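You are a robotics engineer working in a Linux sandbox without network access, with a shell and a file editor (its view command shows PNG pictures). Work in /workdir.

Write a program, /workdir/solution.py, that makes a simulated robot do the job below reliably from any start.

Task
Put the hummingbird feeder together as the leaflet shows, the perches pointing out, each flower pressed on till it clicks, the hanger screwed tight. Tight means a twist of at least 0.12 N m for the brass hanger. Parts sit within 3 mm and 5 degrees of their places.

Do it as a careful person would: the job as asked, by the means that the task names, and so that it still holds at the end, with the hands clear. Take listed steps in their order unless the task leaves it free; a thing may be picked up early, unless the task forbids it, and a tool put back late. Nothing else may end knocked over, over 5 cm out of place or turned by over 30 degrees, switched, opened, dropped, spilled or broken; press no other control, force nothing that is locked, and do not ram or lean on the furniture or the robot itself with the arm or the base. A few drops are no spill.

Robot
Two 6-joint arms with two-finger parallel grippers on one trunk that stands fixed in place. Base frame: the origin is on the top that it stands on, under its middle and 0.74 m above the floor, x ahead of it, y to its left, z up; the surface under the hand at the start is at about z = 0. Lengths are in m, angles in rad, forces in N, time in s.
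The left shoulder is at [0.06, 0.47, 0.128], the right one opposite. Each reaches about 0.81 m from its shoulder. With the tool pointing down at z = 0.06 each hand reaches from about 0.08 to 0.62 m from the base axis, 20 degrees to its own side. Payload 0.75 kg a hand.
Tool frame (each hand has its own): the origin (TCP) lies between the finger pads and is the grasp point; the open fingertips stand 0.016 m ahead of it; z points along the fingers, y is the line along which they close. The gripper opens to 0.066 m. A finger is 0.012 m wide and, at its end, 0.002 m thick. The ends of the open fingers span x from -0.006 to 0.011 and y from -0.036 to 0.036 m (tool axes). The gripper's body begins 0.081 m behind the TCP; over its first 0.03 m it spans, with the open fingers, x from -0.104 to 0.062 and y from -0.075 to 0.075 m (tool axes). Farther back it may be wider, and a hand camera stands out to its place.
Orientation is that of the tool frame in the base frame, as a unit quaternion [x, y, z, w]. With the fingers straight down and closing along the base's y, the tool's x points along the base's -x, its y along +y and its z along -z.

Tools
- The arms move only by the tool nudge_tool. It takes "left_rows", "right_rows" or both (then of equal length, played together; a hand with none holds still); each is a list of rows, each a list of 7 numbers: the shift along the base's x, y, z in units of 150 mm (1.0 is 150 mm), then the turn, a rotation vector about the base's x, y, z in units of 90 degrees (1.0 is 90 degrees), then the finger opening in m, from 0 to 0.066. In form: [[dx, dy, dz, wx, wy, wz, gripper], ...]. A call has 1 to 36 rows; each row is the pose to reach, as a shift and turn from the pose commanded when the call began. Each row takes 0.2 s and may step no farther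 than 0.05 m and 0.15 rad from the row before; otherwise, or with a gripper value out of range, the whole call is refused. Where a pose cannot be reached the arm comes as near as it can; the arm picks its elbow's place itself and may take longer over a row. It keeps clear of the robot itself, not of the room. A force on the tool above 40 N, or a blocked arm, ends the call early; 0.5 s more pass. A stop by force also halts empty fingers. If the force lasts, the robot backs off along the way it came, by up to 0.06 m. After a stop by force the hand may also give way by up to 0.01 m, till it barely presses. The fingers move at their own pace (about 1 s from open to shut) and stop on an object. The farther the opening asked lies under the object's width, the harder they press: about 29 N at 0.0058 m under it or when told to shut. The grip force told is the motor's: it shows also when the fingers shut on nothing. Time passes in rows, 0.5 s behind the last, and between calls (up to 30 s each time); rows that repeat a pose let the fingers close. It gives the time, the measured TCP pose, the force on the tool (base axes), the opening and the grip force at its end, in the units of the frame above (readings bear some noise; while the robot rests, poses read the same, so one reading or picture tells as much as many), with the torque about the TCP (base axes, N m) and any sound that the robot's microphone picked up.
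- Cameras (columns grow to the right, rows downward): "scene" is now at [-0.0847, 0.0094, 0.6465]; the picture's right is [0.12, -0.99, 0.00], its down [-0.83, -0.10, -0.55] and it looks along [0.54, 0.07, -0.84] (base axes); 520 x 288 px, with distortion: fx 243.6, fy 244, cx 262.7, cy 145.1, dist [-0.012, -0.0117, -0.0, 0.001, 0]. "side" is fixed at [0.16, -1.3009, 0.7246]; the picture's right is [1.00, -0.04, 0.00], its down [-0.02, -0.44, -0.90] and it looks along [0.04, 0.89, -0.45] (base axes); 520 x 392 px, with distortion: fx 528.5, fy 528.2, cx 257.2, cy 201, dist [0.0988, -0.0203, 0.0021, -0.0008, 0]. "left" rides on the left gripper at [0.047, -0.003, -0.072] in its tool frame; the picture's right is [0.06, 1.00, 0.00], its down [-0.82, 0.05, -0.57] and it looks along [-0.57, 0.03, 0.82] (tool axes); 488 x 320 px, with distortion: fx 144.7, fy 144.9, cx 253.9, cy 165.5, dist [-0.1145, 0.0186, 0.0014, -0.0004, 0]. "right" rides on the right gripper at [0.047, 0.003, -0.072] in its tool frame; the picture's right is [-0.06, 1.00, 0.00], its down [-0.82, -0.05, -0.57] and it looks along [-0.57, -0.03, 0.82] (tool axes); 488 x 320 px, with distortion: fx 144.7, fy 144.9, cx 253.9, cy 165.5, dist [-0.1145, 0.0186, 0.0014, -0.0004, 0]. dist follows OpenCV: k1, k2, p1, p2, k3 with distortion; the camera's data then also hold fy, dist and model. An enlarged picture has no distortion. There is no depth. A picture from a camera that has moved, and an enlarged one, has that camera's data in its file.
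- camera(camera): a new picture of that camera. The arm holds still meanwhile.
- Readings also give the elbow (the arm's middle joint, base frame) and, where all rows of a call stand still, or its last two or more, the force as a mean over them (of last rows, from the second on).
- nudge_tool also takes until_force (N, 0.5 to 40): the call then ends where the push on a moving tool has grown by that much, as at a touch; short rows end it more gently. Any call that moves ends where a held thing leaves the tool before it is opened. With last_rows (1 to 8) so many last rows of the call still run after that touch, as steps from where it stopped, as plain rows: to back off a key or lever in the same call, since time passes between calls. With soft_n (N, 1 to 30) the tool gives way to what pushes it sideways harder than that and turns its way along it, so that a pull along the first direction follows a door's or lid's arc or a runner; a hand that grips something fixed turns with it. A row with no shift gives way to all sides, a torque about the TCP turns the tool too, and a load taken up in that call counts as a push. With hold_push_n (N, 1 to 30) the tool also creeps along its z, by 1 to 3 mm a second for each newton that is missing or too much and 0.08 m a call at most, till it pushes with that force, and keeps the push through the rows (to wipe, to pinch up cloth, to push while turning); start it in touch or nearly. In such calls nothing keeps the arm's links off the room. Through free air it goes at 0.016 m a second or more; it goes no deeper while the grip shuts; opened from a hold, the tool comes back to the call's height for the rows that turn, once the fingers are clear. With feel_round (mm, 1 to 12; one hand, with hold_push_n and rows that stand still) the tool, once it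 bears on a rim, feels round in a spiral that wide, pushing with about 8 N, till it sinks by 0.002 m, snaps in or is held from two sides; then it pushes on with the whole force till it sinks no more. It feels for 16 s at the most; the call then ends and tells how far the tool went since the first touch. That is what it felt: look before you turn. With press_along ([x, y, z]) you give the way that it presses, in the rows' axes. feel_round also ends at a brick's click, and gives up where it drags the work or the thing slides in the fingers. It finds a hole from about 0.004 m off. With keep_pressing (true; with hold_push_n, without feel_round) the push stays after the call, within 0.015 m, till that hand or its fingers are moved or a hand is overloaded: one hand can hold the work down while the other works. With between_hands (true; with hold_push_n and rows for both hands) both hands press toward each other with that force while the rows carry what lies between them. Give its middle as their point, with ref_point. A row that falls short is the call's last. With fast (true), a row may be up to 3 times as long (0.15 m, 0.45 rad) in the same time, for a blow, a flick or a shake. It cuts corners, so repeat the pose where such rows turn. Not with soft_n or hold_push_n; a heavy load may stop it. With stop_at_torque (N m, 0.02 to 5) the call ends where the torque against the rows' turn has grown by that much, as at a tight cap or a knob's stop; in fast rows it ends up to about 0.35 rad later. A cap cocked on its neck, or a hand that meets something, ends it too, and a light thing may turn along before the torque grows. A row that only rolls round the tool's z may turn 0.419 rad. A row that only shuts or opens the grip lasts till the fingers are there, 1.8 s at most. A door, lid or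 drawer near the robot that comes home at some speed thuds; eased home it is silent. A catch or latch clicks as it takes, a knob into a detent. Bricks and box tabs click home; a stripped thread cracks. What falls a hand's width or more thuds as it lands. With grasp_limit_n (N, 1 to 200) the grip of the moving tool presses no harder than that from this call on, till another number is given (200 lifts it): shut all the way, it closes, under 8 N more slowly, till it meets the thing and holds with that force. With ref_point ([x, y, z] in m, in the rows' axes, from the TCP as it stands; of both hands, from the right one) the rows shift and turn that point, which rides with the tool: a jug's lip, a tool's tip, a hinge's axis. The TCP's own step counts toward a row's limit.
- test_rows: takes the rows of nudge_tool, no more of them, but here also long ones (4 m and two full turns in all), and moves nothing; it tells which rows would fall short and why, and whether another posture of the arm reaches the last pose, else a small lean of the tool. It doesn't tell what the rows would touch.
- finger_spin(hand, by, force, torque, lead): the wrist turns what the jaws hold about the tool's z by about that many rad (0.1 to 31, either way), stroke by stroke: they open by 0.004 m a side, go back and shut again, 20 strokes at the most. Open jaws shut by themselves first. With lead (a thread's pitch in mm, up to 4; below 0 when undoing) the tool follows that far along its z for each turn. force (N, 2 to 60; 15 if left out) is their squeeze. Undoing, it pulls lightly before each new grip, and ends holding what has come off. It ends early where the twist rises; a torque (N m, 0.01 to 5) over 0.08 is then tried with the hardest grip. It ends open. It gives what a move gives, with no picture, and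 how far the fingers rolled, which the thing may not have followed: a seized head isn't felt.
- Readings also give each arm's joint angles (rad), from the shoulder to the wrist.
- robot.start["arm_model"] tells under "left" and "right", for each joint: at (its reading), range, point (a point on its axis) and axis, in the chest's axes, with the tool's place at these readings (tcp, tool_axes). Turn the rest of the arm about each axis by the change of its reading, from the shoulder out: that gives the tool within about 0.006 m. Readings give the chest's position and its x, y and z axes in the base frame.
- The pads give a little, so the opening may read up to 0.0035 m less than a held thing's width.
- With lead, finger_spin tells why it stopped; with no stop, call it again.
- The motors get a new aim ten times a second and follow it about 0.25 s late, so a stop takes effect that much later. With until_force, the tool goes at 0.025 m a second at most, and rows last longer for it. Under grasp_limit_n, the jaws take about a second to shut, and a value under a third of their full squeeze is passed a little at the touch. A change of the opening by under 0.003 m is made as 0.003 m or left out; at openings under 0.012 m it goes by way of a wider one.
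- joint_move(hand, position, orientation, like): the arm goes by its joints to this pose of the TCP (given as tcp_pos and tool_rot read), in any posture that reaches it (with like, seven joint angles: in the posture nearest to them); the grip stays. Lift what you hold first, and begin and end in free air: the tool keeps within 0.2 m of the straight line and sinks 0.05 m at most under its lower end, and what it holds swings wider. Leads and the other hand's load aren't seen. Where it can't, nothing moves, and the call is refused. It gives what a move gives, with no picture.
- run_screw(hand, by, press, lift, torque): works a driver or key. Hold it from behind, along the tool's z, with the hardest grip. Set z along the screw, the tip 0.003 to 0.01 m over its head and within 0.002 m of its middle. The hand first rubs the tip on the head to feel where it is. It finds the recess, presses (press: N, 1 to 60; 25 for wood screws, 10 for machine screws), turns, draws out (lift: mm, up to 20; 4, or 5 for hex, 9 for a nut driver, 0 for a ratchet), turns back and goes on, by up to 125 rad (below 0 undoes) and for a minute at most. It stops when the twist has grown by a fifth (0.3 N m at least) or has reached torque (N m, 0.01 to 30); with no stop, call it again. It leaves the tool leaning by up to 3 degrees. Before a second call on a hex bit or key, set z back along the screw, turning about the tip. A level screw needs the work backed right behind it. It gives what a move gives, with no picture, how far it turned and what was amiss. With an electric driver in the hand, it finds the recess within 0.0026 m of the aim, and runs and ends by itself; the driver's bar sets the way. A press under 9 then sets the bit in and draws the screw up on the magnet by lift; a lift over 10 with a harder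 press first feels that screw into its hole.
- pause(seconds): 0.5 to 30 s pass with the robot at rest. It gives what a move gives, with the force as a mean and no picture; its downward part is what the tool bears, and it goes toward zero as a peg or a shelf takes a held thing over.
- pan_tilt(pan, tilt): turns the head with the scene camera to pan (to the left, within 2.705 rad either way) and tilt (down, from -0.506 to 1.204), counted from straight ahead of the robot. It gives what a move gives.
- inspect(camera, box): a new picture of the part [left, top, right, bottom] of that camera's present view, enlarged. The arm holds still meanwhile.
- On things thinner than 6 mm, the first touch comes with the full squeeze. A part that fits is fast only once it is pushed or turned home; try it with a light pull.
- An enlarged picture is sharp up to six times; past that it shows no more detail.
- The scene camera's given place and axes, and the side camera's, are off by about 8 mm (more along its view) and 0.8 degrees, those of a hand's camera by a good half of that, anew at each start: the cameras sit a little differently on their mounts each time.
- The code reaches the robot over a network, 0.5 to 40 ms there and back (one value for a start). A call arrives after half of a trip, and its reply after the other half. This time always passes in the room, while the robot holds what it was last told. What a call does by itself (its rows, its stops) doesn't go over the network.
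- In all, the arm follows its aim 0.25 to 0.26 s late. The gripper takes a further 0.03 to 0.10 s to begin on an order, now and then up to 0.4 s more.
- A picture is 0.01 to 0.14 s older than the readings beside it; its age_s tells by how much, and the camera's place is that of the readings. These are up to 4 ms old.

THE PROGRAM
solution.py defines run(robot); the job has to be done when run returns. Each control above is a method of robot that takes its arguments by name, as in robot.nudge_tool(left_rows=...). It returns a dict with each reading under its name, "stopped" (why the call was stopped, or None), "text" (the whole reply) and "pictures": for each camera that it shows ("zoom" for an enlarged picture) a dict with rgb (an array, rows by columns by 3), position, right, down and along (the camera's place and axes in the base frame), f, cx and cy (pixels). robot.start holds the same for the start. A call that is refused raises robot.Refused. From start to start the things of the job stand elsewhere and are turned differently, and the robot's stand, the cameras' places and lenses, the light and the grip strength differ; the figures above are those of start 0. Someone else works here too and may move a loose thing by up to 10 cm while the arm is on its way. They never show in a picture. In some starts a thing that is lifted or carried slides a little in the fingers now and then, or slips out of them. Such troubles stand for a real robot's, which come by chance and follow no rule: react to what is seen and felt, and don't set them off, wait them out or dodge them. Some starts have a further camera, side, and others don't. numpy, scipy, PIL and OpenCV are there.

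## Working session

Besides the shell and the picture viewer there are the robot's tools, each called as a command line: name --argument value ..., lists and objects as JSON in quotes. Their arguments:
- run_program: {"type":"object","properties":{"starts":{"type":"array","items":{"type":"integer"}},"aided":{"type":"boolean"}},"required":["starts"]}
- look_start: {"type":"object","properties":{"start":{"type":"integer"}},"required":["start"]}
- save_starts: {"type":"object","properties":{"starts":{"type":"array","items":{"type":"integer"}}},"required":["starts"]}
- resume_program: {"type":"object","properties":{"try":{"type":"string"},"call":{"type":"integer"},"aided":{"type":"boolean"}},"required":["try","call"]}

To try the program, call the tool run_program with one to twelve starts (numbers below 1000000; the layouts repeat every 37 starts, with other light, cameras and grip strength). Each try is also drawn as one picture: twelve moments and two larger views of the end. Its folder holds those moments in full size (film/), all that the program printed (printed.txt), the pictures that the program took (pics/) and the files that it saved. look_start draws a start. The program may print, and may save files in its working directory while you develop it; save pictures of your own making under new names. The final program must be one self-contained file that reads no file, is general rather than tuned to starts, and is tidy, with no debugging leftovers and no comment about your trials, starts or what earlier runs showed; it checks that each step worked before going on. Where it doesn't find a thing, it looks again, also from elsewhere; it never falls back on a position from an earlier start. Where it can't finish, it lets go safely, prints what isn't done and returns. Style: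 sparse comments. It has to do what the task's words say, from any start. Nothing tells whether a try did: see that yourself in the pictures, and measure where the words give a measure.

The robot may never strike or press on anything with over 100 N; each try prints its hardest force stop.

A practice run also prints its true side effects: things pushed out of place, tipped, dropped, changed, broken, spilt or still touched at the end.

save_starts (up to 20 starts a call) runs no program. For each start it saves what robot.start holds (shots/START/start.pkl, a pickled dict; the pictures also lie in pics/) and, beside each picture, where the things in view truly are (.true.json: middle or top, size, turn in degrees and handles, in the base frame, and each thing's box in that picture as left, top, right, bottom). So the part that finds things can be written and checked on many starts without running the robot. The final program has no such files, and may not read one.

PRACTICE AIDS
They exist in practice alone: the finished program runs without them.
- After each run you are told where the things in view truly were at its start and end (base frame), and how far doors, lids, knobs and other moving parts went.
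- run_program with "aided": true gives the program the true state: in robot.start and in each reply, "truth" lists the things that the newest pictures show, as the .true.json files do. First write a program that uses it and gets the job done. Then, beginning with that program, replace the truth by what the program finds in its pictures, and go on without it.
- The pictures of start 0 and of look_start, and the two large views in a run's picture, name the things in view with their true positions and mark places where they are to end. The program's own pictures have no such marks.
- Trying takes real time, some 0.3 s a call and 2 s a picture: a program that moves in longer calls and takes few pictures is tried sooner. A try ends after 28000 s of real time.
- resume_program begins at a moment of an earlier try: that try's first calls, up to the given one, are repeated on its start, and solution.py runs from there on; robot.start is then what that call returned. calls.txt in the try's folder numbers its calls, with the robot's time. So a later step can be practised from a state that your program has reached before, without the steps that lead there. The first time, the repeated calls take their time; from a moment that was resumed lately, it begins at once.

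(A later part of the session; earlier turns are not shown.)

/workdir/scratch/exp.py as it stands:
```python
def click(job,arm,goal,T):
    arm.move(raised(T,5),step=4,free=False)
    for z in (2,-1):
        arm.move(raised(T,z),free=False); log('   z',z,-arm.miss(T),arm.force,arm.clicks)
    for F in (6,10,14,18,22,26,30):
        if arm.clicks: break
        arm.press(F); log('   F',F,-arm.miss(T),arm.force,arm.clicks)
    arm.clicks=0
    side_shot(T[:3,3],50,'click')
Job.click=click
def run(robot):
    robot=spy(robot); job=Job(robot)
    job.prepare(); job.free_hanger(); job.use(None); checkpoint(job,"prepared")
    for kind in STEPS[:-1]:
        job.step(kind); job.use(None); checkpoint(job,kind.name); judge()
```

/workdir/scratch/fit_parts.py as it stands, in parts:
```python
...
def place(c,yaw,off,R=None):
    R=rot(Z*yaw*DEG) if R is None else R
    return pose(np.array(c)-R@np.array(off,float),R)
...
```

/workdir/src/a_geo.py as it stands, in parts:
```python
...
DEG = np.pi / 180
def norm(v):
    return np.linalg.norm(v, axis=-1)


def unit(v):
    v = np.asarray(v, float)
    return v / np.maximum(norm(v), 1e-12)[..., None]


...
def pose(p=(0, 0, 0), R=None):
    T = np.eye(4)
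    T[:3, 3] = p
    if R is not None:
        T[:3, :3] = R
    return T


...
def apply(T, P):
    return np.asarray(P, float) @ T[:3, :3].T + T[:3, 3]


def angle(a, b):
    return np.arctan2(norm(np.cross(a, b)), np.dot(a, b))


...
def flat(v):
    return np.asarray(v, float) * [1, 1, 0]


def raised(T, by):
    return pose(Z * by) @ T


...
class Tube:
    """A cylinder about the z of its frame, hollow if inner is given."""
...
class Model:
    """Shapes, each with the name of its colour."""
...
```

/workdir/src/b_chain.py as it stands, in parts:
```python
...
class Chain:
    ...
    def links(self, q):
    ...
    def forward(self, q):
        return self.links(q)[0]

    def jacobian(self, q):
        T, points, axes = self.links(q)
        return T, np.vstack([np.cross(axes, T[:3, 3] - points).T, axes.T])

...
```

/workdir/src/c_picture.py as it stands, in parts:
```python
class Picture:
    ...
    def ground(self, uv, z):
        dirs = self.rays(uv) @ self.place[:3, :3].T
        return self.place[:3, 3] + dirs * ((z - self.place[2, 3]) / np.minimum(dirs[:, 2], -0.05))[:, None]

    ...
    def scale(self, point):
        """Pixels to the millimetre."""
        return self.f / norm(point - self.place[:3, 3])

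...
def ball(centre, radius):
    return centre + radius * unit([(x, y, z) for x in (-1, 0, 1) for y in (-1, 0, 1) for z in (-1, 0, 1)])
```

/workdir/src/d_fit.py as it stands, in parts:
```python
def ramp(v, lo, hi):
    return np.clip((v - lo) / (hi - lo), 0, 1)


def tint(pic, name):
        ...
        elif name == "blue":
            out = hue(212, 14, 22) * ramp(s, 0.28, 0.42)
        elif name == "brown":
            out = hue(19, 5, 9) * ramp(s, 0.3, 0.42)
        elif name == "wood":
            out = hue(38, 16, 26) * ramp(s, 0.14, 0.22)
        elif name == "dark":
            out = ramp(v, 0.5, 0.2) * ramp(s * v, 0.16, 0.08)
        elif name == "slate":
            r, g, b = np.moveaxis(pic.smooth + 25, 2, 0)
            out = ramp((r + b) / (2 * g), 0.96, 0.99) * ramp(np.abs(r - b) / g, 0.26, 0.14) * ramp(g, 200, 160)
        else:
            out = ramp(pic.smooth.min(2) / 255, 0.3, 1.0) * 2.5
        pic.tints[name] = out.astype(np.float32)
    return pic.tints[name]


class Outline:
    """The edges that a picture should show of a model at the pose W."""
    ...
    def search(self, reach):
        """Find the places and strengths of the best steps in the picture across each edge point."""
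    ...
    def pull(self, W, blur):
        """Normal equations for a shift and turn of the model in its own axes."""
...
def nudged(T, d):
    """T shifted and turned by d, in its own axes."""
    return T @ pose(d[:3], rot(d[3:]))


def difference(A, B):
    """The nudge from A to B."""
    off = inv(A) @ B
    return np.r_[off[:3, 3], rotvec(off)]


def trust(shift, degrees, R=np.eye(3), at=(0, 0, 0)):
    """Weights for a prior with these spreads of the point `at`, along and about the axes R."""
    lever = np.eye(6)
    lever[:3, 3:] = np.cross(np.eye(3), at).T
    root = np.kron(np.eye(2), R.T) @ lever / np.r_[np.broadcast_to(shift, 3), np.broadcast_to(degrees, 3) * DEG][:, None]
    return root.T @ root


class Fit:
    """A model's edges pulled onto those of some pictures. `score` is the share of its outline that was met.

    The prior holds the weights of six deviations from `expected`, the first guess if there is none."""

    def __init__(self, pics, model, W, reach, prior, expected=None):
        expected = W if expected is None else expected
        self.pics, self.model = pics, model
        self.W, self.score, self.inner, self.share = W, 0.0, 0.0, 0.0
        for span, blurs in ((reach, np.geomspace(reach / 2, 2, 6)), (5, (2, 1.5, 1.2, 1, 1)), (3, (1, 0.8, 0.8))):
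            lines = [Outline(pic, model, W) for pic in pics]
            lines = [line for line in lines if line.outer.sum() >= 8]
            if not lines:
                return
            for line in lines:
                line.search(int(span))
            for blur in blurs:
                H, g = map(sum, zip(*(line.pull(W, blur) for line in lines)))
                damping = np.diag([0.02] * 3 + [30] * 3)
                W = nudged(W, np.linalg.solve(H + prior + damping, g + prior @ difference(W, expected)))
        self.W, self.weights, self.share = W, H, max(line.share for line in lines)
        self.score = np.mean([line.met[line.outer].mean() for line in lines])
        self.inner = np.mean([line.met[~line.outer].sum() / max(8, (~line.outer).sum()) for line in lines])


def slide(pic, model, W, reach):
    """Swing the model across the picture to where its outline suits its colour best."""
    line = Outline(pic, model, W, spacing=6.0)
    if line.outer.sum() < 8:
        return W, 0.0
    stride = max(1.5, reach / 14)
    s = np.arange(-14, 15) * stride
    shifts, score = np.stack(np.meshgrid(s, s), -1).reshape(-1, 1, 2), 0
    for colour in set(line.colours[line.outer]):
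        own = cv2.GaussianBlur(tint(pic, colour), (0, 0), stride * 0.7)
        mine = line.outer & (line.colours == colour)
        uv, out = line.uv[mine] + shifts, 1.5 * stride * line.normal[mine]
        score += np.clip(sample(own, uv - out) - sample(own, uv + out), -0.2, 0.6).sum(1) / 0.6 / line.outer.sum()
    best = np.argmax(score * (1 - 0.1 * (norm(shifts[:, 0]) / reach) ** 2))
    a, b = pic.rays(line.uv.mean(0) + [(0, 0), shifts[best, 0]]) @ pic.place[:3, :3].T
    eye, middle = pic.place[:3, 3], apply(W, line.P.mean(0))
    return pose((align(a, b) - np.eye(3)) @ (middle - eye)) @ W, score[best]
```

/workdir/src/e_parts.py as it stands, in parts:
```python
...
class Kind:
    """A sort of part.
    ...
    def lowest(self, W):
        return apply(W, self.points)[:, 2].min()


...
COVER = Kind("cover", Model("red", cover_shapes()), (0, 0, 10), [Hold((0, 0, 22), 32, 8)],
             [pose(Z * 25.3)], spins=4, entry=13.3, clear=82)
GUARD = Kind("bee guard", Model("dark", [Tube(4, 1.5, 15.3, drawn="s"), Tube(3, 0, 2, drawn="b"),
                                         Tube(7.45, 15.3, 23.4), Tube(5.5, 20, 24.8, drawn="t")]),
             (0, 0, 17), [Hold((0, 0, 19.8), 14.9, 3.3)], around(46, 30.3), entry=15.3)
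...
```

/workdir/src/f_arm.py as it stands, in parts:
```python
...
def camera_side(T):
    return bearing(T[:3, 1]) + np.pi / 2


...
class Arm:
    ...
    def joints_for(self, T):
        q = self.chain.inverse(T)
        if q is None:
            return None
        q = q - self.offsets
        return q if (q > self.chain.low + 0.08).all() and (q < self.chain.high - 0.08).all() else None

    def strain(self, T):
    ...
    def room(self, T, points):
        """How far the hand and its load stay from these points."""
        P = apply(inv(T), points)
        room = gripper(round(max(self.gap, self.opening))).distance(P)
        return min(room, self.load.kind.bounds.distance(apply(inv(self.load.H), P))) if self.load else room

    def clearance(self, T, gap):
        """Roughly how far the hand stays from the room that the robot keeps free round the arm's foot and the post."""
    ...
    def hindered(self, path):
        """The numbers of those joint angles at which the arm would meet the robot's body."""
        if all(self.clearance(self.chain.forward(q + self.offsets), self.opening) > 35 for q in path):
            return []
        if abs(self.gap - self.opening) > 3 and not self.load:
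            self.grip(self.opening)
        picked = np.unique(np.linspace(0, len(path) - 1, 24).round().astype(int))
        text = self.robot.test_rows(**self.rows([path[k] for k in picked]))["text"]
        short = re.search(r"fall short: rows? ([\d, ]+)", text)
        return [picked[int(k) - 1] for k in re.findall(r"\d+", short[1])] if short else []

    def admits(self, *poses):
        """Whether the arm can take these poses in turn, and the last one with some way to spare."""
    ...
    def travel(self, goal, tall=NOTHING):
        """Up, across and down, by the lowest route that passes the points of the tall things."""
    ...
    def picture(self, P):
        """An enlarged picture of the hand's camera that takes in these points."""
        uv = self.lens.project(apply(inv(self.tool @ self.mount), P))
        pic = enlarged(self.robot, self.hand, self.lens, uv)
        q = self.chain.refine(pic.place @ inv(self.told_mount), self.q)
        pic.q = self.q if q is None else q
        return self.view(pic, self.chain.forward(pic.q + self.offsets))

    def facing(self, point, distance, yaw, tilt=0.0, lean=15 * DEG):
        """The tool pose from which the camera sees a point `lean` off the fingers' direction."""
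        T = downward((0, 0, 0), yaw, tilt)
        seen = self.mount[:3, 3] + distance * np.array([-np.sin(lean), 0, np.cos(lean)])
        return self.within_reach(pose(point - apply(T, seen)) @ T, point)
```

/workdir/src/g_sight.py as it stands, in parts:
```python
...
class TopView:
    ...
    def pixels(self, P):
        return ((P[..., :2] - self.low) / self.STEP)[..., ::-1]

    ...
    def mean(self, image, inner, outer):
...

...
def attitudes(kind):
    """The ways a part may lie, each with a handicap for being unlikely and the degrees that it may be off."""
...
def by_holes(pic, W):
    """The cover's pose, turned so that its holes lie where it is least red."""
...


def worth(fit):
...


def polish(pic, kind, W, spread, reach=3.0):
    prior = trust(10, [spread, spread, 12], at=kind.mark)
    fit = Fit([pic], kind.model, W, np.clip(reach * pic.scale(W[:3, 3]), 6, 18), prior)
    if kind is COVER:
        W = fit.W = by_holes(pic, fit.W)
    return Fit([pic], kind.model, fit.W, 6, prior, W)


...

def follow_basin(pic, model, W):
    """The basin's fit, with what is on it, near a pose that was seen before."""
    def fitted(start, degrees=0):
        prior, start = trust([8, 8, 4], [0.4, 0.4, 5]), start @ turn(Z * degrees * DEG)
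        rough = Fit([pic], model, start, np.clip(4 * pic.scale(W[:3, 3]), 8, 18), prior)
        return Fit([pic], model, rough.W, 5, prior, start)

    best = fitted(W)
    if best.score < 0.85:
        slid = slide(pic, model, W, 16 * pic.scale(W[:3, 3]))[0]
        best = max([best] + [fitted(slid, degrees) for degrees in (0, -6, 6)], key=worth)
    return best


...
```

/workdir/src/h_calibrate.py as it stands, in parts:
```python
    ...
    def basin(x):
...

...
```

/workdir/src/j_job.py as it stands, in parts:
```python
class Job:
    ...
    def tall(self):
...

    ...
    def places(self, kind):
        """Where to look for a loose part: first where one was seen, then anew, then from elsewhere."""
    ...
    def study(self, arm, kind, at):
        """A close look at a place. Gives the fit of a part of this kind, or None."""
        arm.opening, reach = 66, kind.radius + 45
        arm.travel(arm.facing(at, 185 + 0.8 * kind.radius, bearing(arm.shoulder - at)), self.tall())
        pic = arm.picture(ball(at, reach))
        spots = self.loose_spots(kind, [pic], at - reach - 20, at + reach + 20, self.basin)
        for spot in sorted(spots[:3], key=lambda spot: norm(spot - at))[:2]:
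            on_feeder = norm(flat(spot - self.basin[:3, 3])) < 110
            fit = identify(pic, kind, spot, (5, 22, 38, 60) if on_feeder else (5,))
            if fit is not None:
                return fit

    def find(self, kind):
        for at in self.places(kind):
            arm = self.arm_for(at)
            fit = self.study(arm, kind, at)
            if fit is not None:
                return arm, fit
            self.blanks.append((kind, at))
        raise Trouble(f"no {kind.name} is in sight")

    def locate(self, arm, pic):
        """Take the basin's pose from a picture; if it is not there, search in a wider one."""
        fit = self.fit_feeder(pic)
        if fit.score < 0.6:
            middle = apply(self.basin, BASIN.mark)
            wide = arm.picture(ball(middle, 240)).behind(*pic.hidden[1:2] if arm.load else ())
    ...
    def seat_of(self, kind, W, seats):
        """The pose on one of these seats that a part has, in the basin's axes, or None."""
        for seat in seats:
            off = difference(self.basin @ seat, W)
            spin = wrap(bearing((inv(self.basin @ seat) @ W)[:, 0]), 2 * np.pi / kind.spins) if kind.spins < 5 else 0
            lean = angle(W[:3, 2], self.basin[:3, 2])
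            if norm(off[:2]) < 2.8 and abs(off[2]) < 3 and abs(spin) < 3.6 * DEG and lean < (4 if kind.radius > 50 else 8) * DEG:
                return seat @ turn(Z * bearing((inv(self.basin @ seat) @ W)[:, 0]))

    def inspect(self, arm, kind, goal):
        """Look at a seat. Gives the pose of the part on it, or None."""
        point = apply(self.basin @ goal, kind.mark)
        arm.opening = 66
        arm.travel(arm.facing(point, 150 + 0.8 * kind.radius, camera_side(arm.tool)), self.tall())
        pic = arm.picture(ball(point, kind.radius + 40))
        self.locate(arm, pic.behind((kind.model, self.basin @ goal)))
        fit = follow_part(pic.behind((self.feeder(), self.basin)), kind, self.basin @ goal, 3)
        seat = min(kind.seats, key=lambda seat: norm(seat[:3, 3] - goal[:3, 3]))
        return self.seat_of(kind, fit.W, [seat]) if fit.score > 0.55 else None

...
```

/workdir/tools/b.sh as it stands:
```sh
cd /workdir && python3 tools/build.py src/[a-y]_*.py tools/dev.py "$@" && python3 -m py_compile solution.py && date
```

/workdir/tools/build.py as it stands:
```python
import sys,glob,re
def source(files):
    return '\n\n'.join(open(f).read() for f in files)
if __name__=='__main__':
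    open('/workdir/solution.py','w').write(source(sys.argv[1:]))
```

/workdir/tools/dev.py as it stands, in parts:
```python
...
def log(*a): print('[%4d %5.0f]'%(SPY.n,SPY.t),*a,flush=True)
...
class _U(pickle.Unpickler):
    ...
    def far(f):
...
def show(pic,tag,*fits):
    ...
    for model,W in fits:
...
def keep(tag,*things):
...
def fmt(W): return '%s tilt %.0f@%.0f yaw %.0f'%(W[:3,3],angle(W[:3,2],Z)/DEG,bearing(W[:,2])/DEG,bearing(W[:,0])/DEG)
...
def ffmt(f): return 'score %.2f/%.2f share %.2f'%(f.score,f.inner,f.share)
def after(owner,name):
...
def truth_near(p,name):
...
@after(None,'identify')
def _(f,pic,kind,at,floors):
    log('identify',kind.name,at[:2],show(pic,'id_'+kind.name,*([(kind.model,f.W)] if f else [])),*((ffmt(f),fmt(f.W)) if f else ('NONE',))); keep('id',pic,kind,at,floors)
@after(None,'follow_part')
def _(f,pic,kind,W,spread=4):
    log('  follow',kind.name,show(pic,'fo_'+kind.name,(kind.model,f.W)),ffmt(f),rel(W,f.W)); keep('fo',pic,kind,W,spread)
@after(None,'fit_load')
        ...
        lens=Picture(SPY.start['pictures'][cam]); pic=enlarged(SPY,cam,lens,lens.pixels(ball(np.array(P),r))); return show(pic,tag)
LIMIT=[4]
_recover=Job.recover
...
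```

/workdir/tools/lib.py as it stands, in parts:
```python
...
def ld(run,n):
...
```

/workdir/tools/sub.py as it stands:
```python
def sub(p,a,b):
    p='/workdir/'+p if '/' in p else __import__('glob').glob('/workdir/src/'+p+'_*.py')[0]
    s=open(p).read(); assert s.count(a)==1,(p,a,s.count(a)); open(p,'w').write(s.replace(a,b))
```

```bash
cd /workdir; cat > scratch/p1.py <<'EOF'
exec(open('/workdir/tools/sub.py').read())
sub('d','''        elif name == "slate":''','''        elif name == "dim":
            out = 2 * (1 - v)
        elif name == "slate":''')
sub('d',open('src/d_fit.py').read().split('class Fit:')[1].split('def slide')[0],'''
    """A model's edges pulled onto those of some pictures. `score` is the share of its outline that was met.

    The prior holds the weights of six deviations from `expected`, the first guess if there is none.
    The cameras of all pictures but the first may be a little off their places."""

    def __init__(self, pics, model, W, reach, prior, expected=None):
        expected = W if expected is None else expected
        self.pics, self.model = pics, model
        self.W, self.score, self.inner, self.share = W, 0.0, 0.0, 0.0
        drift = np.zeros(3 + 3 * len(pics))
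        moves = np.tile(np.eye(6, len(drift)), (len(pics), 1, 1))
        for k in range(1, len(pics)):
            moves[k, :3, 3 + 3 * k:6 + 3 * k] = np.eye(3)
        damping = np.diag(np.r_[[0.02] * 3, [30] * 3, np.full(len(drift) - 6, 1.5)])
        for span, blurs in ((reach, np.geomspace(reach / 2, 2, 6)), (5, (2, 1.5, 1.2, 1, 1)), (3, (1, 0.8, 0.8))):
            lines = [(Outline(pic, model, nudged(W, S @ drift)), S) for pic, S in zip(pics, moves)]
            lines = [(line, S) for line, S in lines if line.outer.sum() >= 8]
            if not lines:
                return
            for line, _ in lines:
                line.search(int(span))
            for blur in blurs:
                A = damping + moves[0].T @ prior @ moves[0]
                b = moves[0].T @ prior @ difference(W, expected) - damping @ drift
                for line, S in lines:
                    H, g = line.pull(nudged(W, S @ drift), blur)
                    A, b = A + S.T @ H @ S, b + S.T @ g
                step = np.linalg.solve(A, b)
                W, drift[6:] = nudged(W, step[:6]), drift[6:] + step[6:]
        lines = [line for line, _ in lines]
        self.W, self.weights, self.share = W, H, max(line.share for line in lines)
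        self.score = np.mean([line.met[line.outer].mean() for line in lines])
        self.inner = np.mean([line.met[~line.outer].sum() / max(8, (~line.outer).sum()) for line in lines])


''')
sub('e','GUARD = Kind("bee guard", Model("dark", [Tube(4, 1.5, 15.3, drawn="s"), Tube(3, 0, 2, drawn="b"),\n                                         Tube(7.45','GUARD = Kind("bee guard", Model("dim", [Tube(4, 1.5, 15.3, drawn="s"), Tube(3, 0, 2, drawn="b"),\n                                        Tube(7.45')
s=open('src/g_sight.py').read()
sub('g','def polish'+s.split('def polish')[1].split('def follow_basin')[0],'''def polish(pics, kind, W, prior, reach=3.0):
    fit = Fit(pics, kind.model, W, np.clip(reach * pics[0].scale(W[:3, 3]), 6, 18), prior)
    if kind is COVER:
        W = fit.W = by_holes(pics[0], fit.W)
    return Fit(pics, kind.model, fit.W, 6, prior, W)


def guesses(pic, kind, at, floors):
    """Poses that a part whose bulk shows at a point may have, each with its prior and handicap."""
    trials, uv = [], pic.pixels(at)
    for floor, (R, handicap, spread) in itertools.product(floors, attitudes(kind)):
        W = pose(R=R)
        height = apply(W, kind.mark)[2] - kind.lowest(W) + floor
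        W, score = slide(pic, kind.model, pose(pic.ground(uv, height)[0] - R @ kind.mark, R), 11 * pic.scale(at))
        trials.append((score - handicap + 0.15 * (spread < 6), handicap, spread, W))
    found, tried = [], []
    for score, handicap, spread, W in sorted(trials, key=lambda trial: -trial[0]):
        if len(tried) == 10 or score < 0.12:
            break
        if sum(angle(W[:3, 2], V[:3, 2]) < 0.4 for V in tried) < 3:
            tried.append(W)
            prior = trust(10, [spread, spread, 12], at=kind.mark)
            fit = polish([pic], kind, W, prior)
            if fit.score > 0.58 and fit.share > 0.4:
                found.append((worth(fit) - handicap, fit.W, prior, handicap))
    return [guess[1:] for guess in sorted(found, key=lambda guess: -guess[0])[:6]]


def triangulated(pics, kind, W):
    """W, moved along the first picture's line of sight to where the second one shows the part."""
    V = slide(pics[1], kind.model, W, 13 * pics[1].scale(W[:3, 3]))[0]
    a, b = apply(W, kind.mark), apply(V, kind.mark)
    u, v = unit(a - pics[0].place[:3, 3]), unit(b - pics[1].place[:3, 3])
    return pose(u * np.linalg.lstsq(np.column_stack([u, -v]), b - a, rcond=None)[0][0]) @ W


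def identify(pics, kind, guessed):
    """The guess that suits two pictures best, fitted to both, or None."""
    fits = []
    for W, prior, handicap in guessed:
        for start in (W, triangulated(pics, kind, W)):
            fit = polish(pics, kind, start, prior)
            if fit.score > 0.66 and kind.lowest(fit.W) > -6:
                fits.append((worth(fit) - handicap, fit))
    return max(fits, key=lambda pair: pair[0])[1] if fits else None


def follow_part(pic, kind, W):
    """A part's fit near a pose that was seen before. Its height and lean are taken to be much the same."""
    prior = trust([10, 10, 0.5], [1.5, 1.5, 12], W[:3, :3].T, kind.mark)
    slid = slide(pic, kind.model, W, 7 * pic.scale(W[:3, 3]))[0]
    return max((polish([pic], kind, start, prior, 2.0) for start in (W, raised(slid, W[2, 3] - slid[2, 3]))), key=worth)


''')
sub('j','''            on_feeder = norm(flat(spot - self.basin[:3, 3])) < 110
            fit = identify(pic, kind, spot, (5, 22, 38, 60) if on_feeder else (5,))
            if fit is not None:
                return fit
''','''            on_feeder = norm(flat(spot - self.basin[:3, 3])) < 110
            guessed = guesses(pic, kind, spot, (5, 22, 38, 60) if on_feeder else (5,))
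            if guessed:
                other = self.second_look(arm, pic, apply(guessed[0][0], kind.mark), kind.radius + 22)
                fit = identify([pic, other], kind, guessed)
                if fit is not None:
                    return fit

    def second_look(self, arm, pic, point, radius):
        """Another picture of a point, from well to one side of the first."""
        sight = pic.place[:3, 3] - point
        for yaw, tilt in ((0, 28), (50, 22), (-50, 22), (0, -33), (100, 15), (-100, 15), (0, 45), (60, -30), (-60, -30)):
            T = arm.facing(point, norm(sight), camera_side(pic.tool) + yaw * DEG, tilt * DEG)
            apart = angle(sight, (T @ arm.mount)[:3, 3] - point)
            if apart > 22 * DEG and arm.lowest(T) > 44 and arm.room(T, self.tall()) > 12 and arm.admits(T):
                arm.travel(T, self.tall())
                break
        return arm.picture(ball(point, radius))
''')
sub('j','kind, self.basin @ goal, 3)','kind, self.basin @ goal)')
sub('j','abs(off[2]) < 3 and','abs(off[2]) < 5 and')
sub('f','''        if all(self.clearance(self.chain.forward(q + self.offsets), self.opening) > 35 for q in path):
''','''        if all(self.clearance(self.chain.forward(q + self.offsets), self.opening) > 35 and self.chain.slack(q) > 15
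               for q in path):
''')
sub('f','''at which the arm would meet the robot's body."""''','''at which the arm would meet the robot's body or be stretched too far."""''')
sub('f','''        if q is None:
            return np.inf
        points = self.chain.links(q + self.offsets)[1]
        return ramp(self.chain.span - norm(points[4] - points[1]), 25, 0) + ramp(abs(q[5]), 2.6, 3.0)
''','''        return np.inf if q is None else ramp(self.chain.slack(q), 25, 0) + ramp(abs(q[5]), 2.6, 3.0)
''')
sub('b','''    def jacobian(self, q):''','''    def slack(self, q):
        """How much farther the arm could stretch."""
        points = self.links(q)[1]
        return self.span - norm(points[4] - points[1])

    def jacobian(self, q):''')
sub('tools/dev.py',"""def _(f,pic,kind,at,floors):
    log('identify',kind.name,at[:2],show(pic,'id_'+kind.name,*([(kind.model,f.W)] if f else [])),*((ffmt(f),fmt(f.W)) if f else ('NONE',))); keep('id',pic,kind,at,floors)
""","""def _(f,pics,kind,guessed):
    t=f and truth_near(apply(f.W,kind.mark),kind.name.split()[-1])
    log('identify',kind.name,*[show(pic,'id_'+kind.name,*([(kind.model,f.W)] if f else [])) for pic in pics],*((ffmt(f),fmt(f.W)) if f else ('NONE',)),*(('TRUE',np.array(t['centre'])*1000,t['foot_top_z'],t['tilt']) if t else ())); keep('id',*pics,kind,GUESS[0],t)
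GUESS=[None]
@after(None,'guesses')
def _(g,pic,kind,at,floors):
    GUESS[0]=(at,floors)
    if not g: log('no guess',kind.name,at[:2],show(pic,'no_'+kind.name)); keep('no',pic,kind,at,floors)
@after(Arm,'send')
def _(r,arm,aims,**k):
    if r: log('   SHORT',r,'wanted',np.array(aims[-1])*100,'q',arm.q*100,'slack',[round(arm.chain.slack(q)) for q in aims],'q5',[round(q[5],1) for q in aims])
""")
sub('tools/dev.py',"def _(f,pic,kind,W,spread=4):","def _(f,pic,kind,W):")
sub('tools/dev.py',"keep('fo',pic,kind,W,spread)","keep('fo',pic,kind,W)")
sub('tools/dev.py',"LIMIT=[4]","LIMIT=[7]")
EOF
python3 scratch/p1.py; cat > scratch/t14.py <<'EOF'
exec(open('/workdir/tools/lib.py').read())
import time,os
for run in ['023_start0','023_start1','023_start2','023_start3']:
    for f in sorted(glob.glob(f'/workdir/runs/{run}/dbg/*_id.pkl')):
        n=int(os.path.basename(f)[:3]); pic,kind,at,floors=ld(run,n)
        if kind is not GUARD: continue
        t=time.time(); g=guesses(pic,kind,at,floors)
        print(run,n,at[:2],'%.1fs'%(time.time()-t),[(round(W[2,3]),round(angle(W[:3,2],Z)/DEG)) for W,_,_ in g])
EOF
python3 scratch/t14.py
```

```text
023_start0 77 [ 288.74 -295.76] 0.3s [(9, 1), (46, 177), (-5, 22), (-11, 34), (7, 16), (17, 25)]
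023_start0 83 [411.74 -81.26] 0.2s [(24, 1), (-16, 76), (-6, 69), (-3, 73), (-8, 34), (11, 74)]
023_start0 95 [350.24 -91.76] 0.2s [(9, 0), (-12, 25), (18, 16), (4, 39), (8, 35), (17, 77)]
023_start0 97 [ 357.45 -256.17] 0.2s [(8, 0), (46, 178), (9, 1), (-6, 20), (8, 13), (7, 14)]
023_start0 103 [205.88  65.61] 0.5s [(29, 2), (29, 2), (29, 2), (65, 179), (66, 179), (65, 178)]
023_start0 109 [205.99  66.55] 0.5s [(27, 1), (28, 2), (28, 2), (67, 177), (65, 178), (65, 178)]
023_start1 79 [ 465.74 -130.76] 0.2s [(10, 1), (-7, 22), (39, 176), (-6, 34), (8, 16), (-6, 30)]
023_start1 85 [396.74 -24.26] 0.2s [(1, 1), (26, 174), (-8, 21), (2, 16), (7, 26), (-2, 41)]
023_start1 87 [ 363.82 -298.44] 0.2s [(2, 3), (39, 178), (-11, 25), (15, 19), (8, 28), (-1, 25)]
023_start1 95 [ 272.24 -135.26] 0.2s [(12, 5), (-5, 30), (-4, 23), (11, 19), (25, 73), (25, 75)]
023_start1 103 [198.54 112.74] 0.5s [(28, 1), (28, 1), (28, 1), (66, 179), (66, 179), (66, 179)]
023_start2 67 [243.74 -33.26] 0.3s [(-6, 33), (37, 128), (-23, 72), (4, 77)]
023_start2 71 [416.24 -21.26] 0.2s [(3, 119), (4, 67), (3, 31), (-7, 36), (5, 83)]
023_start2 74 [ 369.01 -311.3 ] 0.3s [(2, 81), (3, 77), (6, 64), (-4, 18), (20, 67), (9, 24)]
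023_start2 84 [242.24 -31.76] 0.3s [(0, 33), (15, 127), (-11, 68), (0, 102), (8, 82), (13, 84)]
023_start2 88 [252.74 -76.76] 0.3s [(12, 2), (-6, 23), (45, 178), (-8, 33), (9, 17), (13, 32)]
023_start2 92 [252.74 -75.26] 0.3s [(11, 2), (46, 177), (9, 21), (25, 25), (13, 91), (2, 86)]
023_start3 81 [ 243.74 -181.76] 0.3s [(11, 1), (49, 177), (-7, 27), (23, 24), (21, 24), (8, 39)]
023_start3 87 [ 290.24 -294.26] 0.3s [(12, 2), (48, 177), (-4, 22), (21, 23), (22, 22), (12, 18)]
023_start3 93 [ 341.24 -133.76] 0.3s [(24, 7), (10, 40), (15, 79), (-5, 84)]
023_start3 97 [ 393.74 -348.26] 0.3s [(11, 1), (51, 175), (-3, 25), (17, 30), (20, 25), (-2, 38)]
```

```bash
cd /workdir; sh tools/b.sh scratch/exp.py
```

```text
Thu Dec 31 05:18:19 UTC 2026
```

run_program --starts '[0,1,2,3]' --aided true

```text
start 0: the program crashed; ended at 80 s after 64 calls; force stops 0; side effects: none; picture: runs/024_start0/film.png
truly, at the start (base frame, m): nectar basin middle [0.201, 0.066, 0.047], turned 49.0 degrees; feeder perch middle [0.188, 0.275, 0.018], turned -79.0 degrees; feeder perch middle [0.157, 0.366, 0.013], turned -83.0 degrees; feeder perch middle [0.268, 0.243, 0.018], turned 90.0 degrees; feeder perch middle [0.219, 0.363, 0.018], turned 8.0 degrees; basin gasket middle [0.391, 0.264, 0.015], turned -90.0 degrees; feeder cover middle [0.394, -0.262, 0.027], turned 5.0 degrees; bee guard middle [0.347, -0.094, 0.023], turned -14.0 degrees; bee guard middle [0.409, -0.082, 0.013], turned -71.0 degrees; bee guard middle [0.283, -0.195, 0.023], turned -50.0 degrees; bee guard middle [0.283, -0.297, 0.023], turned 88.0 degrees; ant moat middle [0.355, 0.382, 0.023], turned -90.0 degrees; feeder flower middle [0.157, -0.08, 0.011], turned 173.0 degrees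; feeder flower middle [0.135, -0.159, 0.011], turned -98.0 degrees; feeder flower middle [0.15, -0.263, 0.014], turned -83.0 degrees; feeder flower middle [0.184, -0.343, 0.014], turned 8.0 degrees
truly, at the end (base frame, m): nectar basin middle [0.129, 0.037, 0.047], turned 4.0 degrees; feeder perch middle [0.188, 0.275, 0.018], turned -79.0 degrees; feeder perch middle [0.157, 0.366, 0.013], turned -83.0 degrees; feeder perch middle [0.268, 0.243, 0.018], turned 90.0 degrees; feeder perch middle [0.219, 0.363, 0.018], turned 8.0 degrees; basin gasket middle [0.391, 0.264, 0.015], turned -90.0 degrees; feeder cover middle [0.394, -0.262, 0.027], turned 5.0 degrees; bee guard middle [0.347, -0.094, 0.023], turned -14.0 degrees; bee guard middle [0.409, -0.082, 0.013], turned -71.0 degrees; bee guard middle [0.283, -0.195, 0.023], turned -50.0 degrees; bee guard middle [0.283, -0.297, 0.023], turned 88.0 degrees; ant moat middle [0.355, 0.382, 0.023], turned -90.0 degrees; feeder flower middle [0.157, -0.08, 0.011], turned 173.0 degrees; feeder flower middle [0.135, -0.159, 0.011], turned -98.0 degrees; feeder flower middle [0.15, -0.263, 0.014], turned -83.0 degrees; feeder flower middle [0.184, -0.343, 0.014], turned 8.0 degrees
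[  10     7]   feeder #1 score 1.00/0.65 share 1.00 [199.5  66.6   1.4] tilt 0@-28 yaw 4
[  10     7] survey #2
[  30    34] calibrated left [ 0.2  0.1  0.4 -0.8  0.2  1.9] [199.8  67.5   0. ] tilt 0@0 yaw 4 misfits [1.1 1.1 0.9 0.9 0.9 0.7 1.9] mount [-0.2  2.3  4.3  0.1  0.2  0.2]
[  30    34] site [199.5  66.6   1.4] tilt 0@-28 yaw 4 -> [180.  40.   0.] tilt 0@0 yaw -41
[  32    38]   feeder #10 score 1.00/0.62 share 1.00 [ 0.3 -0.1 -0.  -0.1  0.  -0. ]
[  32    38]   grasp left <lambda> width 16 pitch 0 tilt 0 side 115 skew [0. 0. 0.] tests 1
[  38    46]   picked gap 15.100000000000001 force 29.1
[  45    54]   set down [179.7  41.5  -0.3] tilt 0@121 yaw -41
[  50    64]   cal view [12] score 0.19/0.12 share 0.93
[  53    68]   cal view [13] score 0.07/0.12 share 0.86
[  56    70]   cal view [14] score 0.18/0.20 share 0.92
[  58    73]   cal view [15] score 0.25/0.17 share 0.94
[  61    77]   cal view [16] score 0.09/0.09 share 0.91
[  64    80]   cal view [17] score 0.13/0.10 share 0.88
Traceback (most recent call last):
  File "solution.py", line 1991, in run
    job.prepare(); job.free_hanger(); job.use(None); checkpoint(job,"prepared")
    ~~~~~~~~~~~^^
  File "solution.py", line 1823, in prepare
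    self.learn_arm(far)
    ~~~~~~~~~~~~~~^^^^^
  File "solution.py", line 1786, in learn_arm
    self.basin = calibrate(arm, self.basin)
                 ~~~~~~~~~^^^^^^^^^^^^^^^^^
  File "solution.py", line 1890, in h
    t=time.process_time(); r=f(*a,**k); g(r,*a,**k)
                             ~^^^^^^^^
  File "solution.py", line 1217, in calibrate
    raise Trouble(f"the views of the {arm.hand} hand do not agree")
<run_path>.Trouble: the views of the right hand do not agree

start 1: the program crashed; ended at 874 s after 808 calls; force stops 1, the hardest at 41 N; side effects: hum cover is still touched; hum flower0 is still touched; picture: runs/024_start1/film.png
truly, at the start (base frame, m): nectar basin middle [0.256, 0.094, 0.047], turned 124.0 degrees; feeder perch middle [0.16, 0.312, 0.017], turned -167.0 degrees; feeder perch middle [0.193, 0.383, 0.018], turned 90.0 degrees; feeder perch middle [0.268, 0.293, 0.018], turned 90.0 degrees; feeder perch middle [0.273, 0.449, 0.018], turned 161.0 degrees; basin gasket middle [0.391, 0.314, 0.015], turned -90.0 degrees; feeder cover middle [0.386, -0.254, 0.027], turned 172.0 degrees; bee guard middle [0.463, -0.132, 0.023], turned 164.0 degrees; bee guard middle [0.236, -0.107, 0.023], turned 102.0 degrees; bee guard middle [0.271, -0.137, 0.023], turned 82.0 degrees; bee guard middle [0.396, -0.023, 0.013], turned -23.0 degrees; ant moat middle [0.355, 0.432, 0.023], turned -90.0 degrees; feeder flower middle [0.096, -0.017, 0.011], turned 113.0 degrees; feeder flower middle [0.136, -0.059, 0.014], turned -108.0 degrees; feeder flower middle [0.248, -0.29, 0.014], turned 7.0 degrees; feeder flower middle [0.114, -0.248, 0.011], turned 178.0 degrees
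truly, at the end (base frame, m): nectar basin middle [0.214, 0.074, 0.047], turned 92.0 degrees; feeder perch middle [0.285, 0.008, 0.016], turned -44.0 degrees; feeder perch middle [0.149, 0.003, 0.016], turned -133.0 degrees; feeder perch middle [0.28, 0.144, 0.016], turned 47.0 degrees; feeder perch middle [0.144, 0.139, 0.016], turned 137.0 degrees; basin gasket middle [0.214, 0.074, 0.027], turned -165.0 degrees; feeder cover middle [0.214, 0.073, 0.043], turned -178.0 degrees; bee guard middle [0.248, 0.043, 0.042], turned -175.0 degrees; bee guard middle [0.245, 0.108, 0.042], turned 93.0 degrees; bee guard middle [0.18, 0.105, 0.042], turned -177.0 degrees; bee guard middle [0.183, 0.041, 0.042], turned 91.0 degrees; ant moat middle [0.355, 0.432, 0.023], turned -90.0 degrees; feeder flower middle [0.248, 0.042, 0.048], turned 102.0 degrees; feeder flower middle [0.136, -0.059, 0.014], turned -108.0 degrees; feeder flower middle [0.183, 0.04, 0.048], turned 155.0 degrees; feeder flower middle [0.114, -0.248, 0.011], turned 178.0 degrees
92/0.83 share 0.92 [213.8  77.3  -1.5] tilt 0@-129 yaw -38
[ 759   820]   feeder #155 score 0.92/0.83 share 0.92 [213.7  77.3  -1.5] tilt 0@-138 yaw -38
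[ 759   820]   follow flower #156 score 0.92/0.70 share 1.00 [-0.9  1.   3.3  1.1  1.2  2.6]
[ 759   820]   confirm flower True real 1287
[ 766   831] identify flower #157 #158 score 0.98/0.29 share 1.00 [ 94.8 -18.9   2.9] tilt 0@3 yaw 22 TRUE [ 96. -17.  11.] [0.0, 0.022] 0
[ 769   833]   grasp right goal_for width 35.4 pitch 0 tilt 0 side 138 skew [0. 0. 0.] tests 70
[ 773   841]   follow flower #159 score 0.88/0.75 share 1.00 [ 1.6  1.4 -1.  -0.3 -0.5  0. ]
[ 780   848]   picked gap 32.5 force 27.3
[ 780   848]   vantage [ 18.5 -16.9  45. ] tilt 0 side 138 at [252.2  46.4  63. ]
[ 783   850]   held #160 score 0.92/0.61 share 0.80 hold moved [0.4 0.  0.6] [0.1 0.4 0.6]
[ 784   850]   feeder #161 score 0.84/0.78 share 0.52 [-0.7 -0.3  1.6 -0.5 -0.2  0. ]
[ 798   864]   lower [ 1.1 -0.1 25.1] [ 0.3 -0.1 21.7] [ 1.2 -0.5 22.3] [ 0.7  0.1 25.4] [ 0.   0.5 22.4] ![ 0.3  0.7 20.6]F1 ![ 0.1  0.6 18. ]F1 ![ 1.   0.2 25.4]F-3 [ 1.3  1.2 27.2] [-0.2 -1.4 23.4] [-0.4 -0.  23.7] ![-0.9  0.2 15.4]F2 ![-1.1  0.  11.9]F2
[ 800   865]    z 2 [-0.7  0.   4. ] [-3.7 -6.8 -1.3] 0
[ 801   866]    >> nudge_tool heard: snap
[ 801   866]    z -1 [-0.5  0.1  1.8] [ 2.2  7.3 10.8] 0
[ 802   867]    F 6 [-0.5  0.   1.7] [ 2.   6.8 13.1] 0
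[ 803   868]    F 10 [-0.5 -0.1  1.6] [ 4.1 11.3 14.8] 0
[ 804   869]    F 14 [-0.6 -0.3  1.5] [ 1.   3.3 14.9] 0
[ 805   870]    F 18 [-0.1 -4.2 -3. ] [ 5.7 15.4 17.9] 0
[ 806   872]    F 22 [ -0.6  -8.8 -11.3] [ 4.9 12.4 21.2] 0
[ 807   873]    F 26 [ -0.3  -9.5 -14.2] [ 1.3  6.3 32.3] 0
[ 808   874]    >> nudge_tool stops so far: 1, the hardest at 41 N
[ 808   874]    >> nudge_tool stopped in row 3 (right hand): the force on the tool passed its limit at 41 N (the readings are from after the stop); the commanded pose is now the measured one
[ 808   874]    SHORT stopped in row 3 (right hand): the force on the tool passed its limit at 41 N (the readings are from after the stop); the commanded pose is now the measured one wanted [121.7  86.5 101.9  -1.1 141.2 191.3] q [121.7  76.2  97.8  -1.6 140.5 191.5] slack [47, 49, 49] q5 [np.float64(1.9), np.float64(1.9), np.float64(1.9)]
Trying again: the right arm was stopped: stopped in row 3 (right hand): the force on the tool passed its limit at 41 N (the readings are from after the stop); the commanded pose is now the measured one
too many troubles

start 2: the program crashed; ended at 76 s after 59 calls; force stops 0; side effects: none; picture: runs/024_start2/film.png
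truly, at the start (base frame, m): nectar basin middle [0.226, 0.091, 0.047], turned -85.0 degrees; feeder perch middle [0.156, 0.281, 0.016], turned 124.0 degrees; feeder perch middle [0.195, 0.43, 0.018], turned 69.0 degrees; feeder perch middle [0.28, 0.346, 0.018], turned -161.0 degrees; feeder perch middle [0.303, 0.432, 0.018], turned 6.0 degrees; basin gasket middle [0.391, 0.314, 0.015], turned -90.0 degrees; feeder cover middle [0.43, -0.236, 0.025], turned -154.0 degrees; bee guard middle [0.249, -0.084, 0.023], turned -170.0 degrees; bee guard middle [0.415, -0.026, 0.013], turned 110.0 degrees; bee guard middle [0.241, -0.041, 0.023], turned -75.0 degrees; bee guard middle [0.387, -0.107, 0.023], turned 125.0 degrees; ant moat middle [0.373, 0.452, 0.023], turned 34.0 degrees; feeder flower middle [0.108, -0.003, 0.011], turned 46.0 degrees; feeder flower middle [0.125, -0.097, 0.011], turned 4.0 degrees; feeder flower middle [0.138, -0.213, 0.011], turned -128.0 degrees; feeder flower middle [0.205, -0.256, 0.021], turned -146.0 degrees
truly, at the end (base frame, m): nectar basin middle [0.244, 0.092, 0.047], turned -84.0 degrees; feeder perch middle [0.156, 0.281, 0.016], turned 124.0 degrees; feeder perch middle [0.195, 0.43, 0.018], turned 69.0 degrees; feeder perch middle [0.28, 0.346, 0.018], turned -161.0 degrees; feeder perch middle [0.303, 0.432, 0.018], turned 6.0 degrees; basin gasket middle [0.391, 0.314, 0.015], turned -90.0 degrees; feeder cover middle [0.43, -0.236, 0.025], turned -154.0 degrees; bee guard middle [0.249, -0.084, 0.023], turned -170.0 degrees; bee guard middle [0.415, -0.026, 0.013], turned 110.0 degrees; bee guard middle [0.241, -0.041, 0.023], turned -75.0 degrees; bee guard middle [0.387, -0.107, 0.023], turned 125.0 degrees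; ant moat middle [0.373, 0.452, 0.023], turned 34.0 degrees; feeder flower middle [0.108, -0.003, 0.011], turned 46.0 degrees; feeder flower middle [0.125, -0.097, 0.011], turned 4.0 degrees; feeder flower middle [0.138, -0.213, 0.011], turned -128.0 degrees; feeder flower middle [0.205, -0.256, 0.021], turned -146.0 degrees
 -41
[   9     8] survey #2
[  29    36] calibrated left [ 1.2  0.4  0.2 -4.5  1.3 -3.5] [222.3  96.    0. ] tilt 0@0 yaw -41 misfits [1.3 1.3 1.5 1.4 1.2 1.9 3.1] mount [-1.4  2.3  6.  -0.5  0.3 -0.1]
[  29    36] site [223.1  87.7 -10.2] tilt 0@66 yaw -41 -> [240.  90.   0.] tilt 0@0 yaw -41
[  31    40]   feeder #10 score 0.99/0.51 share 0.95 [ 0.5  0.2 -0.5 -0.  -0.1  0.1]
[  31    40]   grasp left <lambda> width 16 pitch 0 tilt 0 side 118 skew [0. 0. 0.] tests 0
[  38    48]   picked gap 14.9 force 32.8
[  45    56]   set down [240.5  96.4  -0.7] tilt 1@123 yaw -40
[  59    76]    SHORT it fell short wanted [118.6  71.1  67.9  17.4 176.8  49.3] q [120.3  81.1  48.4  13.9 191.5  50.6] slack [5, 5, 6, 6, 7, 8, 8, 9, 10, 10, 11, 11, 12, 13, 13, 14, 14, 15, 16, 16] q5 [np.float64(-1.7), np.float64(-1.6), np.float64(-1.4), np.float64(-1.3), np.float64(-1.2), np.float64(-1.1), np.float64(-1.0), np.float64(-0.8), np.float64(-0.7), np.float64(-0.6), np.float64(-0.5), np.float64(-0.4), np.float64(-0.2), np.float64(-0.1), np.float64(0.0), np.float64(0.1), np.float64(0.3), np.float64(0.4), np.float64(0.5), np.float64(0.5)]
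Traceback (most recent call last):
  File "solution.py", line 1991, in run
    job.prepare(); job.free_hanger(); job.use(None); checkpoint(job,"prepared")
    ~~~~~~~~~~~^^
  File "solution.py", line 1823, in prepare
    self.learn_arm(far)
    ~~~~~~~~~~~~~~^^^^^
  File "solution.py", line 1786, in learn_arm
    self.basin = calibrate(arm, self.basin)
                 ~~~~~~~~~^^^^^^^^^^^^^^^^^
  File "solution.py", line 1890, in h
    t=time.process_time(); r=f(*a,**k); g(r,*a,**k)
                             ~^^^^^^^^
  File "solution.py", line 1203, in calibrate
    arm.move(T)
    ~~~~~~~~^^^
  File "solution.py", line 834, in move
    self.glide(sum(self.legs(goals, step), []), free)
    ~~~~~~~~~~^^^^^^^^^^^^^^^^^^^^^^^^^^^^^^^^^^^^^^^
  File "solution.py", line 831, in glide
    self.follow(path, free)
    ~~~~~~~~~~~^^^^^^^^^^^^
  File "solution.py", line 1890, in h
    t=time.process_time(); r=f(*a,**k); g(r,*a,**k)
                             ~^^^^^^^^
  File "solution.py", line 781, in follow
    raise Trouble(f"the {self.hand} arm was stopped: {stopped}")
<run_path>.Trouble: the right arm was stopped: it fell short

start 3: the program crashed; ended at 844 s after 739 calls; force stops 3, the hardest at 49 N; side effects: none; picture: runs/024_start3/film.png
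truly, at the start (base frame, m): nectar basin middle [0.25, 0.0, 0.047], turned -47.0 degrees; feeder perch middle [0.193, 0.193, 0.018], turned 90.0 degrees; feeder perch middle [0.193, 0.265, 0.018], turned 102.0 degrees; feeder perch middle [0.276, 0.209, 0.018], turned 54.0 degrees; feeder perch middle [0.158, 0.348, 0.016], turned -179.0 degrees; basin gasket middle [0.391, 0.214, 0.015], turned -90.0 degrees; feeder cover middle [0.38, -0.25, 0.027], turned -90.0 degrees; bee guard middle [0.336, -0.132, 0.013], turned -81.0 degrees; bee guard middle [0.238, -0.186, 0.023], turned -6.0 degrees; bee guard middle [0.387, -0.348, 0.023], turned 30.0 degrees; bee guard middle [0.285, -0.296, 0.023], turned 92.0 degrees; ant moat middle [0.349, 0.349, 0.023], turned 12.0 degrees; feeder flower middle [0.119, -0.198, 0.011], turned 95.0 degrees; feeder flower middle [0.197, -0.159, 0.021], turned 80.0 degrees; feeder flower middle [0.187, -0.329, 0.021], turned 127.0 degrees; feeder flower middle [0.17, -0.387, 0.011], turned -99.0 degrees
truly, at the end (base frame, m): nectar basin middle [0.325, -0.388, 0.055], turned -68.0 degrees; feeder perch middle [0.414, -0.424, 0.021], turned -25.0 degrees; feeder perch middle [0.288, -0.474, 0.02], turned -113.0 degrees; feeder perch middle [0.363, -0.297, 0.03], turned 67.0 degrees; feeder perch middle [0.236, -0.349, 0.027], turned 157.0 degrees; basin gasket middle [0.325, -0.387, 0.035], turned 164.0 degrees; feeder cover middle [0.325, -0.387, 0.052], turned -68.0 degrees; bee guard middle [0.283, -0.37, 0.051], turned 56.0 degrees; bee guard middle [0.308, -0.429, 0.046], turned 167.0 degrees; bee guard middle [0.368, -0.405, 0.048], turned 3.0 degrees; bee guard middle [0.343, -0.346, 0.053], turned 117.0 degrees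; ant moat middle [0.349, 0.349, 0.023], turned 12.0 degrees; feeder flower middle [0.368, -0.406, 0.055], turned 37.0 degrees; feeder flower middle [0.307, -0.431, 0.053], turned -128.0 degrees; feeder flower middle [0.187, -0.329, 0.021], turned 127.0 degrees; feeder flower middle [0.17, -0.387, 0.011], turned -99.0 degrees
top); the commanded pose is now the measured one
[ 717   812]    >> nudge_tool stops so far: 2, the hardest at 43 N
[ 718   816]    >> nudge_tool stops so far: 2, the hardest at 43 N
[ 719   817]    >> nudge_tool stops so far: 3, the hardest at 49 N
[ 719   817]    >> nudge_tool stopped in row 3 (right hand): the force on the tool passed its limit at 49 N (the readings are from after the stop); the commanded pose is now the measured one
[ 719   817]    SHORT stopped in row 3 (right hand): the force on the tool passed its limit at 49 N (the readings are from after the stop); the commanded pose is now the measured one wanted [ 21.9   9.5 216.   -1.1  91.5  18.7] q [ 20.5   3.1 212.3   0.9 100.5  15.8] slack [262, 267, 267] q5 [np.float64(0.2), np.float64(0.2), np.float64(0.2)]
[ 720   819]    >> nudge_tool stops so far: 3, the hardest at 49 N
[ 721   820]    >> nudge_tool stops so far: 3, the hardest at 49 N
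[ 722   824]    >> nudge_tool stops so far: 3, the hardest at 49 N
[ 723   824]   feeder #173 score 0.01/0.07 share 0.48 [-1.3 -6.4 -2.2 -0.   0.1 -5.1]
[ 724   824]   feeder #174 score 0.03/0.07 share 0.66 [185.8 -11.1  -2.8] tilt 0@26 yaw -58
Trying again: the basin is not where it was
[ 725   828]    >> nudge_tool stops so far: 3, the hardest at 49 N
[ 726   829]    >> nudge_tool stops so far: 3, the hardest at 49 N
[ 727   830]    >> nudge_tool stops so far: 3, the hardest at 49 N
[ 728   830]   feeder #175 score 0.00/0.03 share 0.49 [ 0.3 -3.8  1.1  0.   0.   1.6]
[ 729   830]   feeder #176 score 0.04/0.09 share 0.81 [204.3   8.8   2.5] tilt 0@165 yaw -67
Trying again: the basin is not where it was
[ 730   834]    >> nudge_tool stops so far: 3, the hardest at 49 N
[ 731   835]    >> nudge_tool stops so far: 3, the hardest at 49 N
[ 732   836]    >> nudge_tool stops so far: 3, the hardest at 49 N
[ 733   836]   feeder #177 score 0.01/0.04 share 0.49 [-1.8 -3.4  0.8 -0.  -0.  -1.7]
[ 734   836]   feeder #178 score 0.03/0.12 share 0.78 [206.6  27.8   6.4] tilt 0@-150 yaw -71
Trying again: the basin is not where it was
[ 735   840]    >> nudge_tool stops so far: 3, the hardest at 49 N
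[ 736   842]    >> nudge_tool stops so far: 3, the hardest at 49 N
[ 737   843]    >> nudge_tool stops so far: 3, the hardest at 49 N
[ 738   843]   feeder #179 score 0.00/0.03 share 0.49 [-0.2 -3.4  0.4 -0.  -0.   0.4]
[ 739   843]   feeder #180 score 0.05/0.14 share 0.70 [205.3  33.8  11.6] tilt 0@-83 yaw -70
Trying again: the basin is not where it was
too many troubles
```

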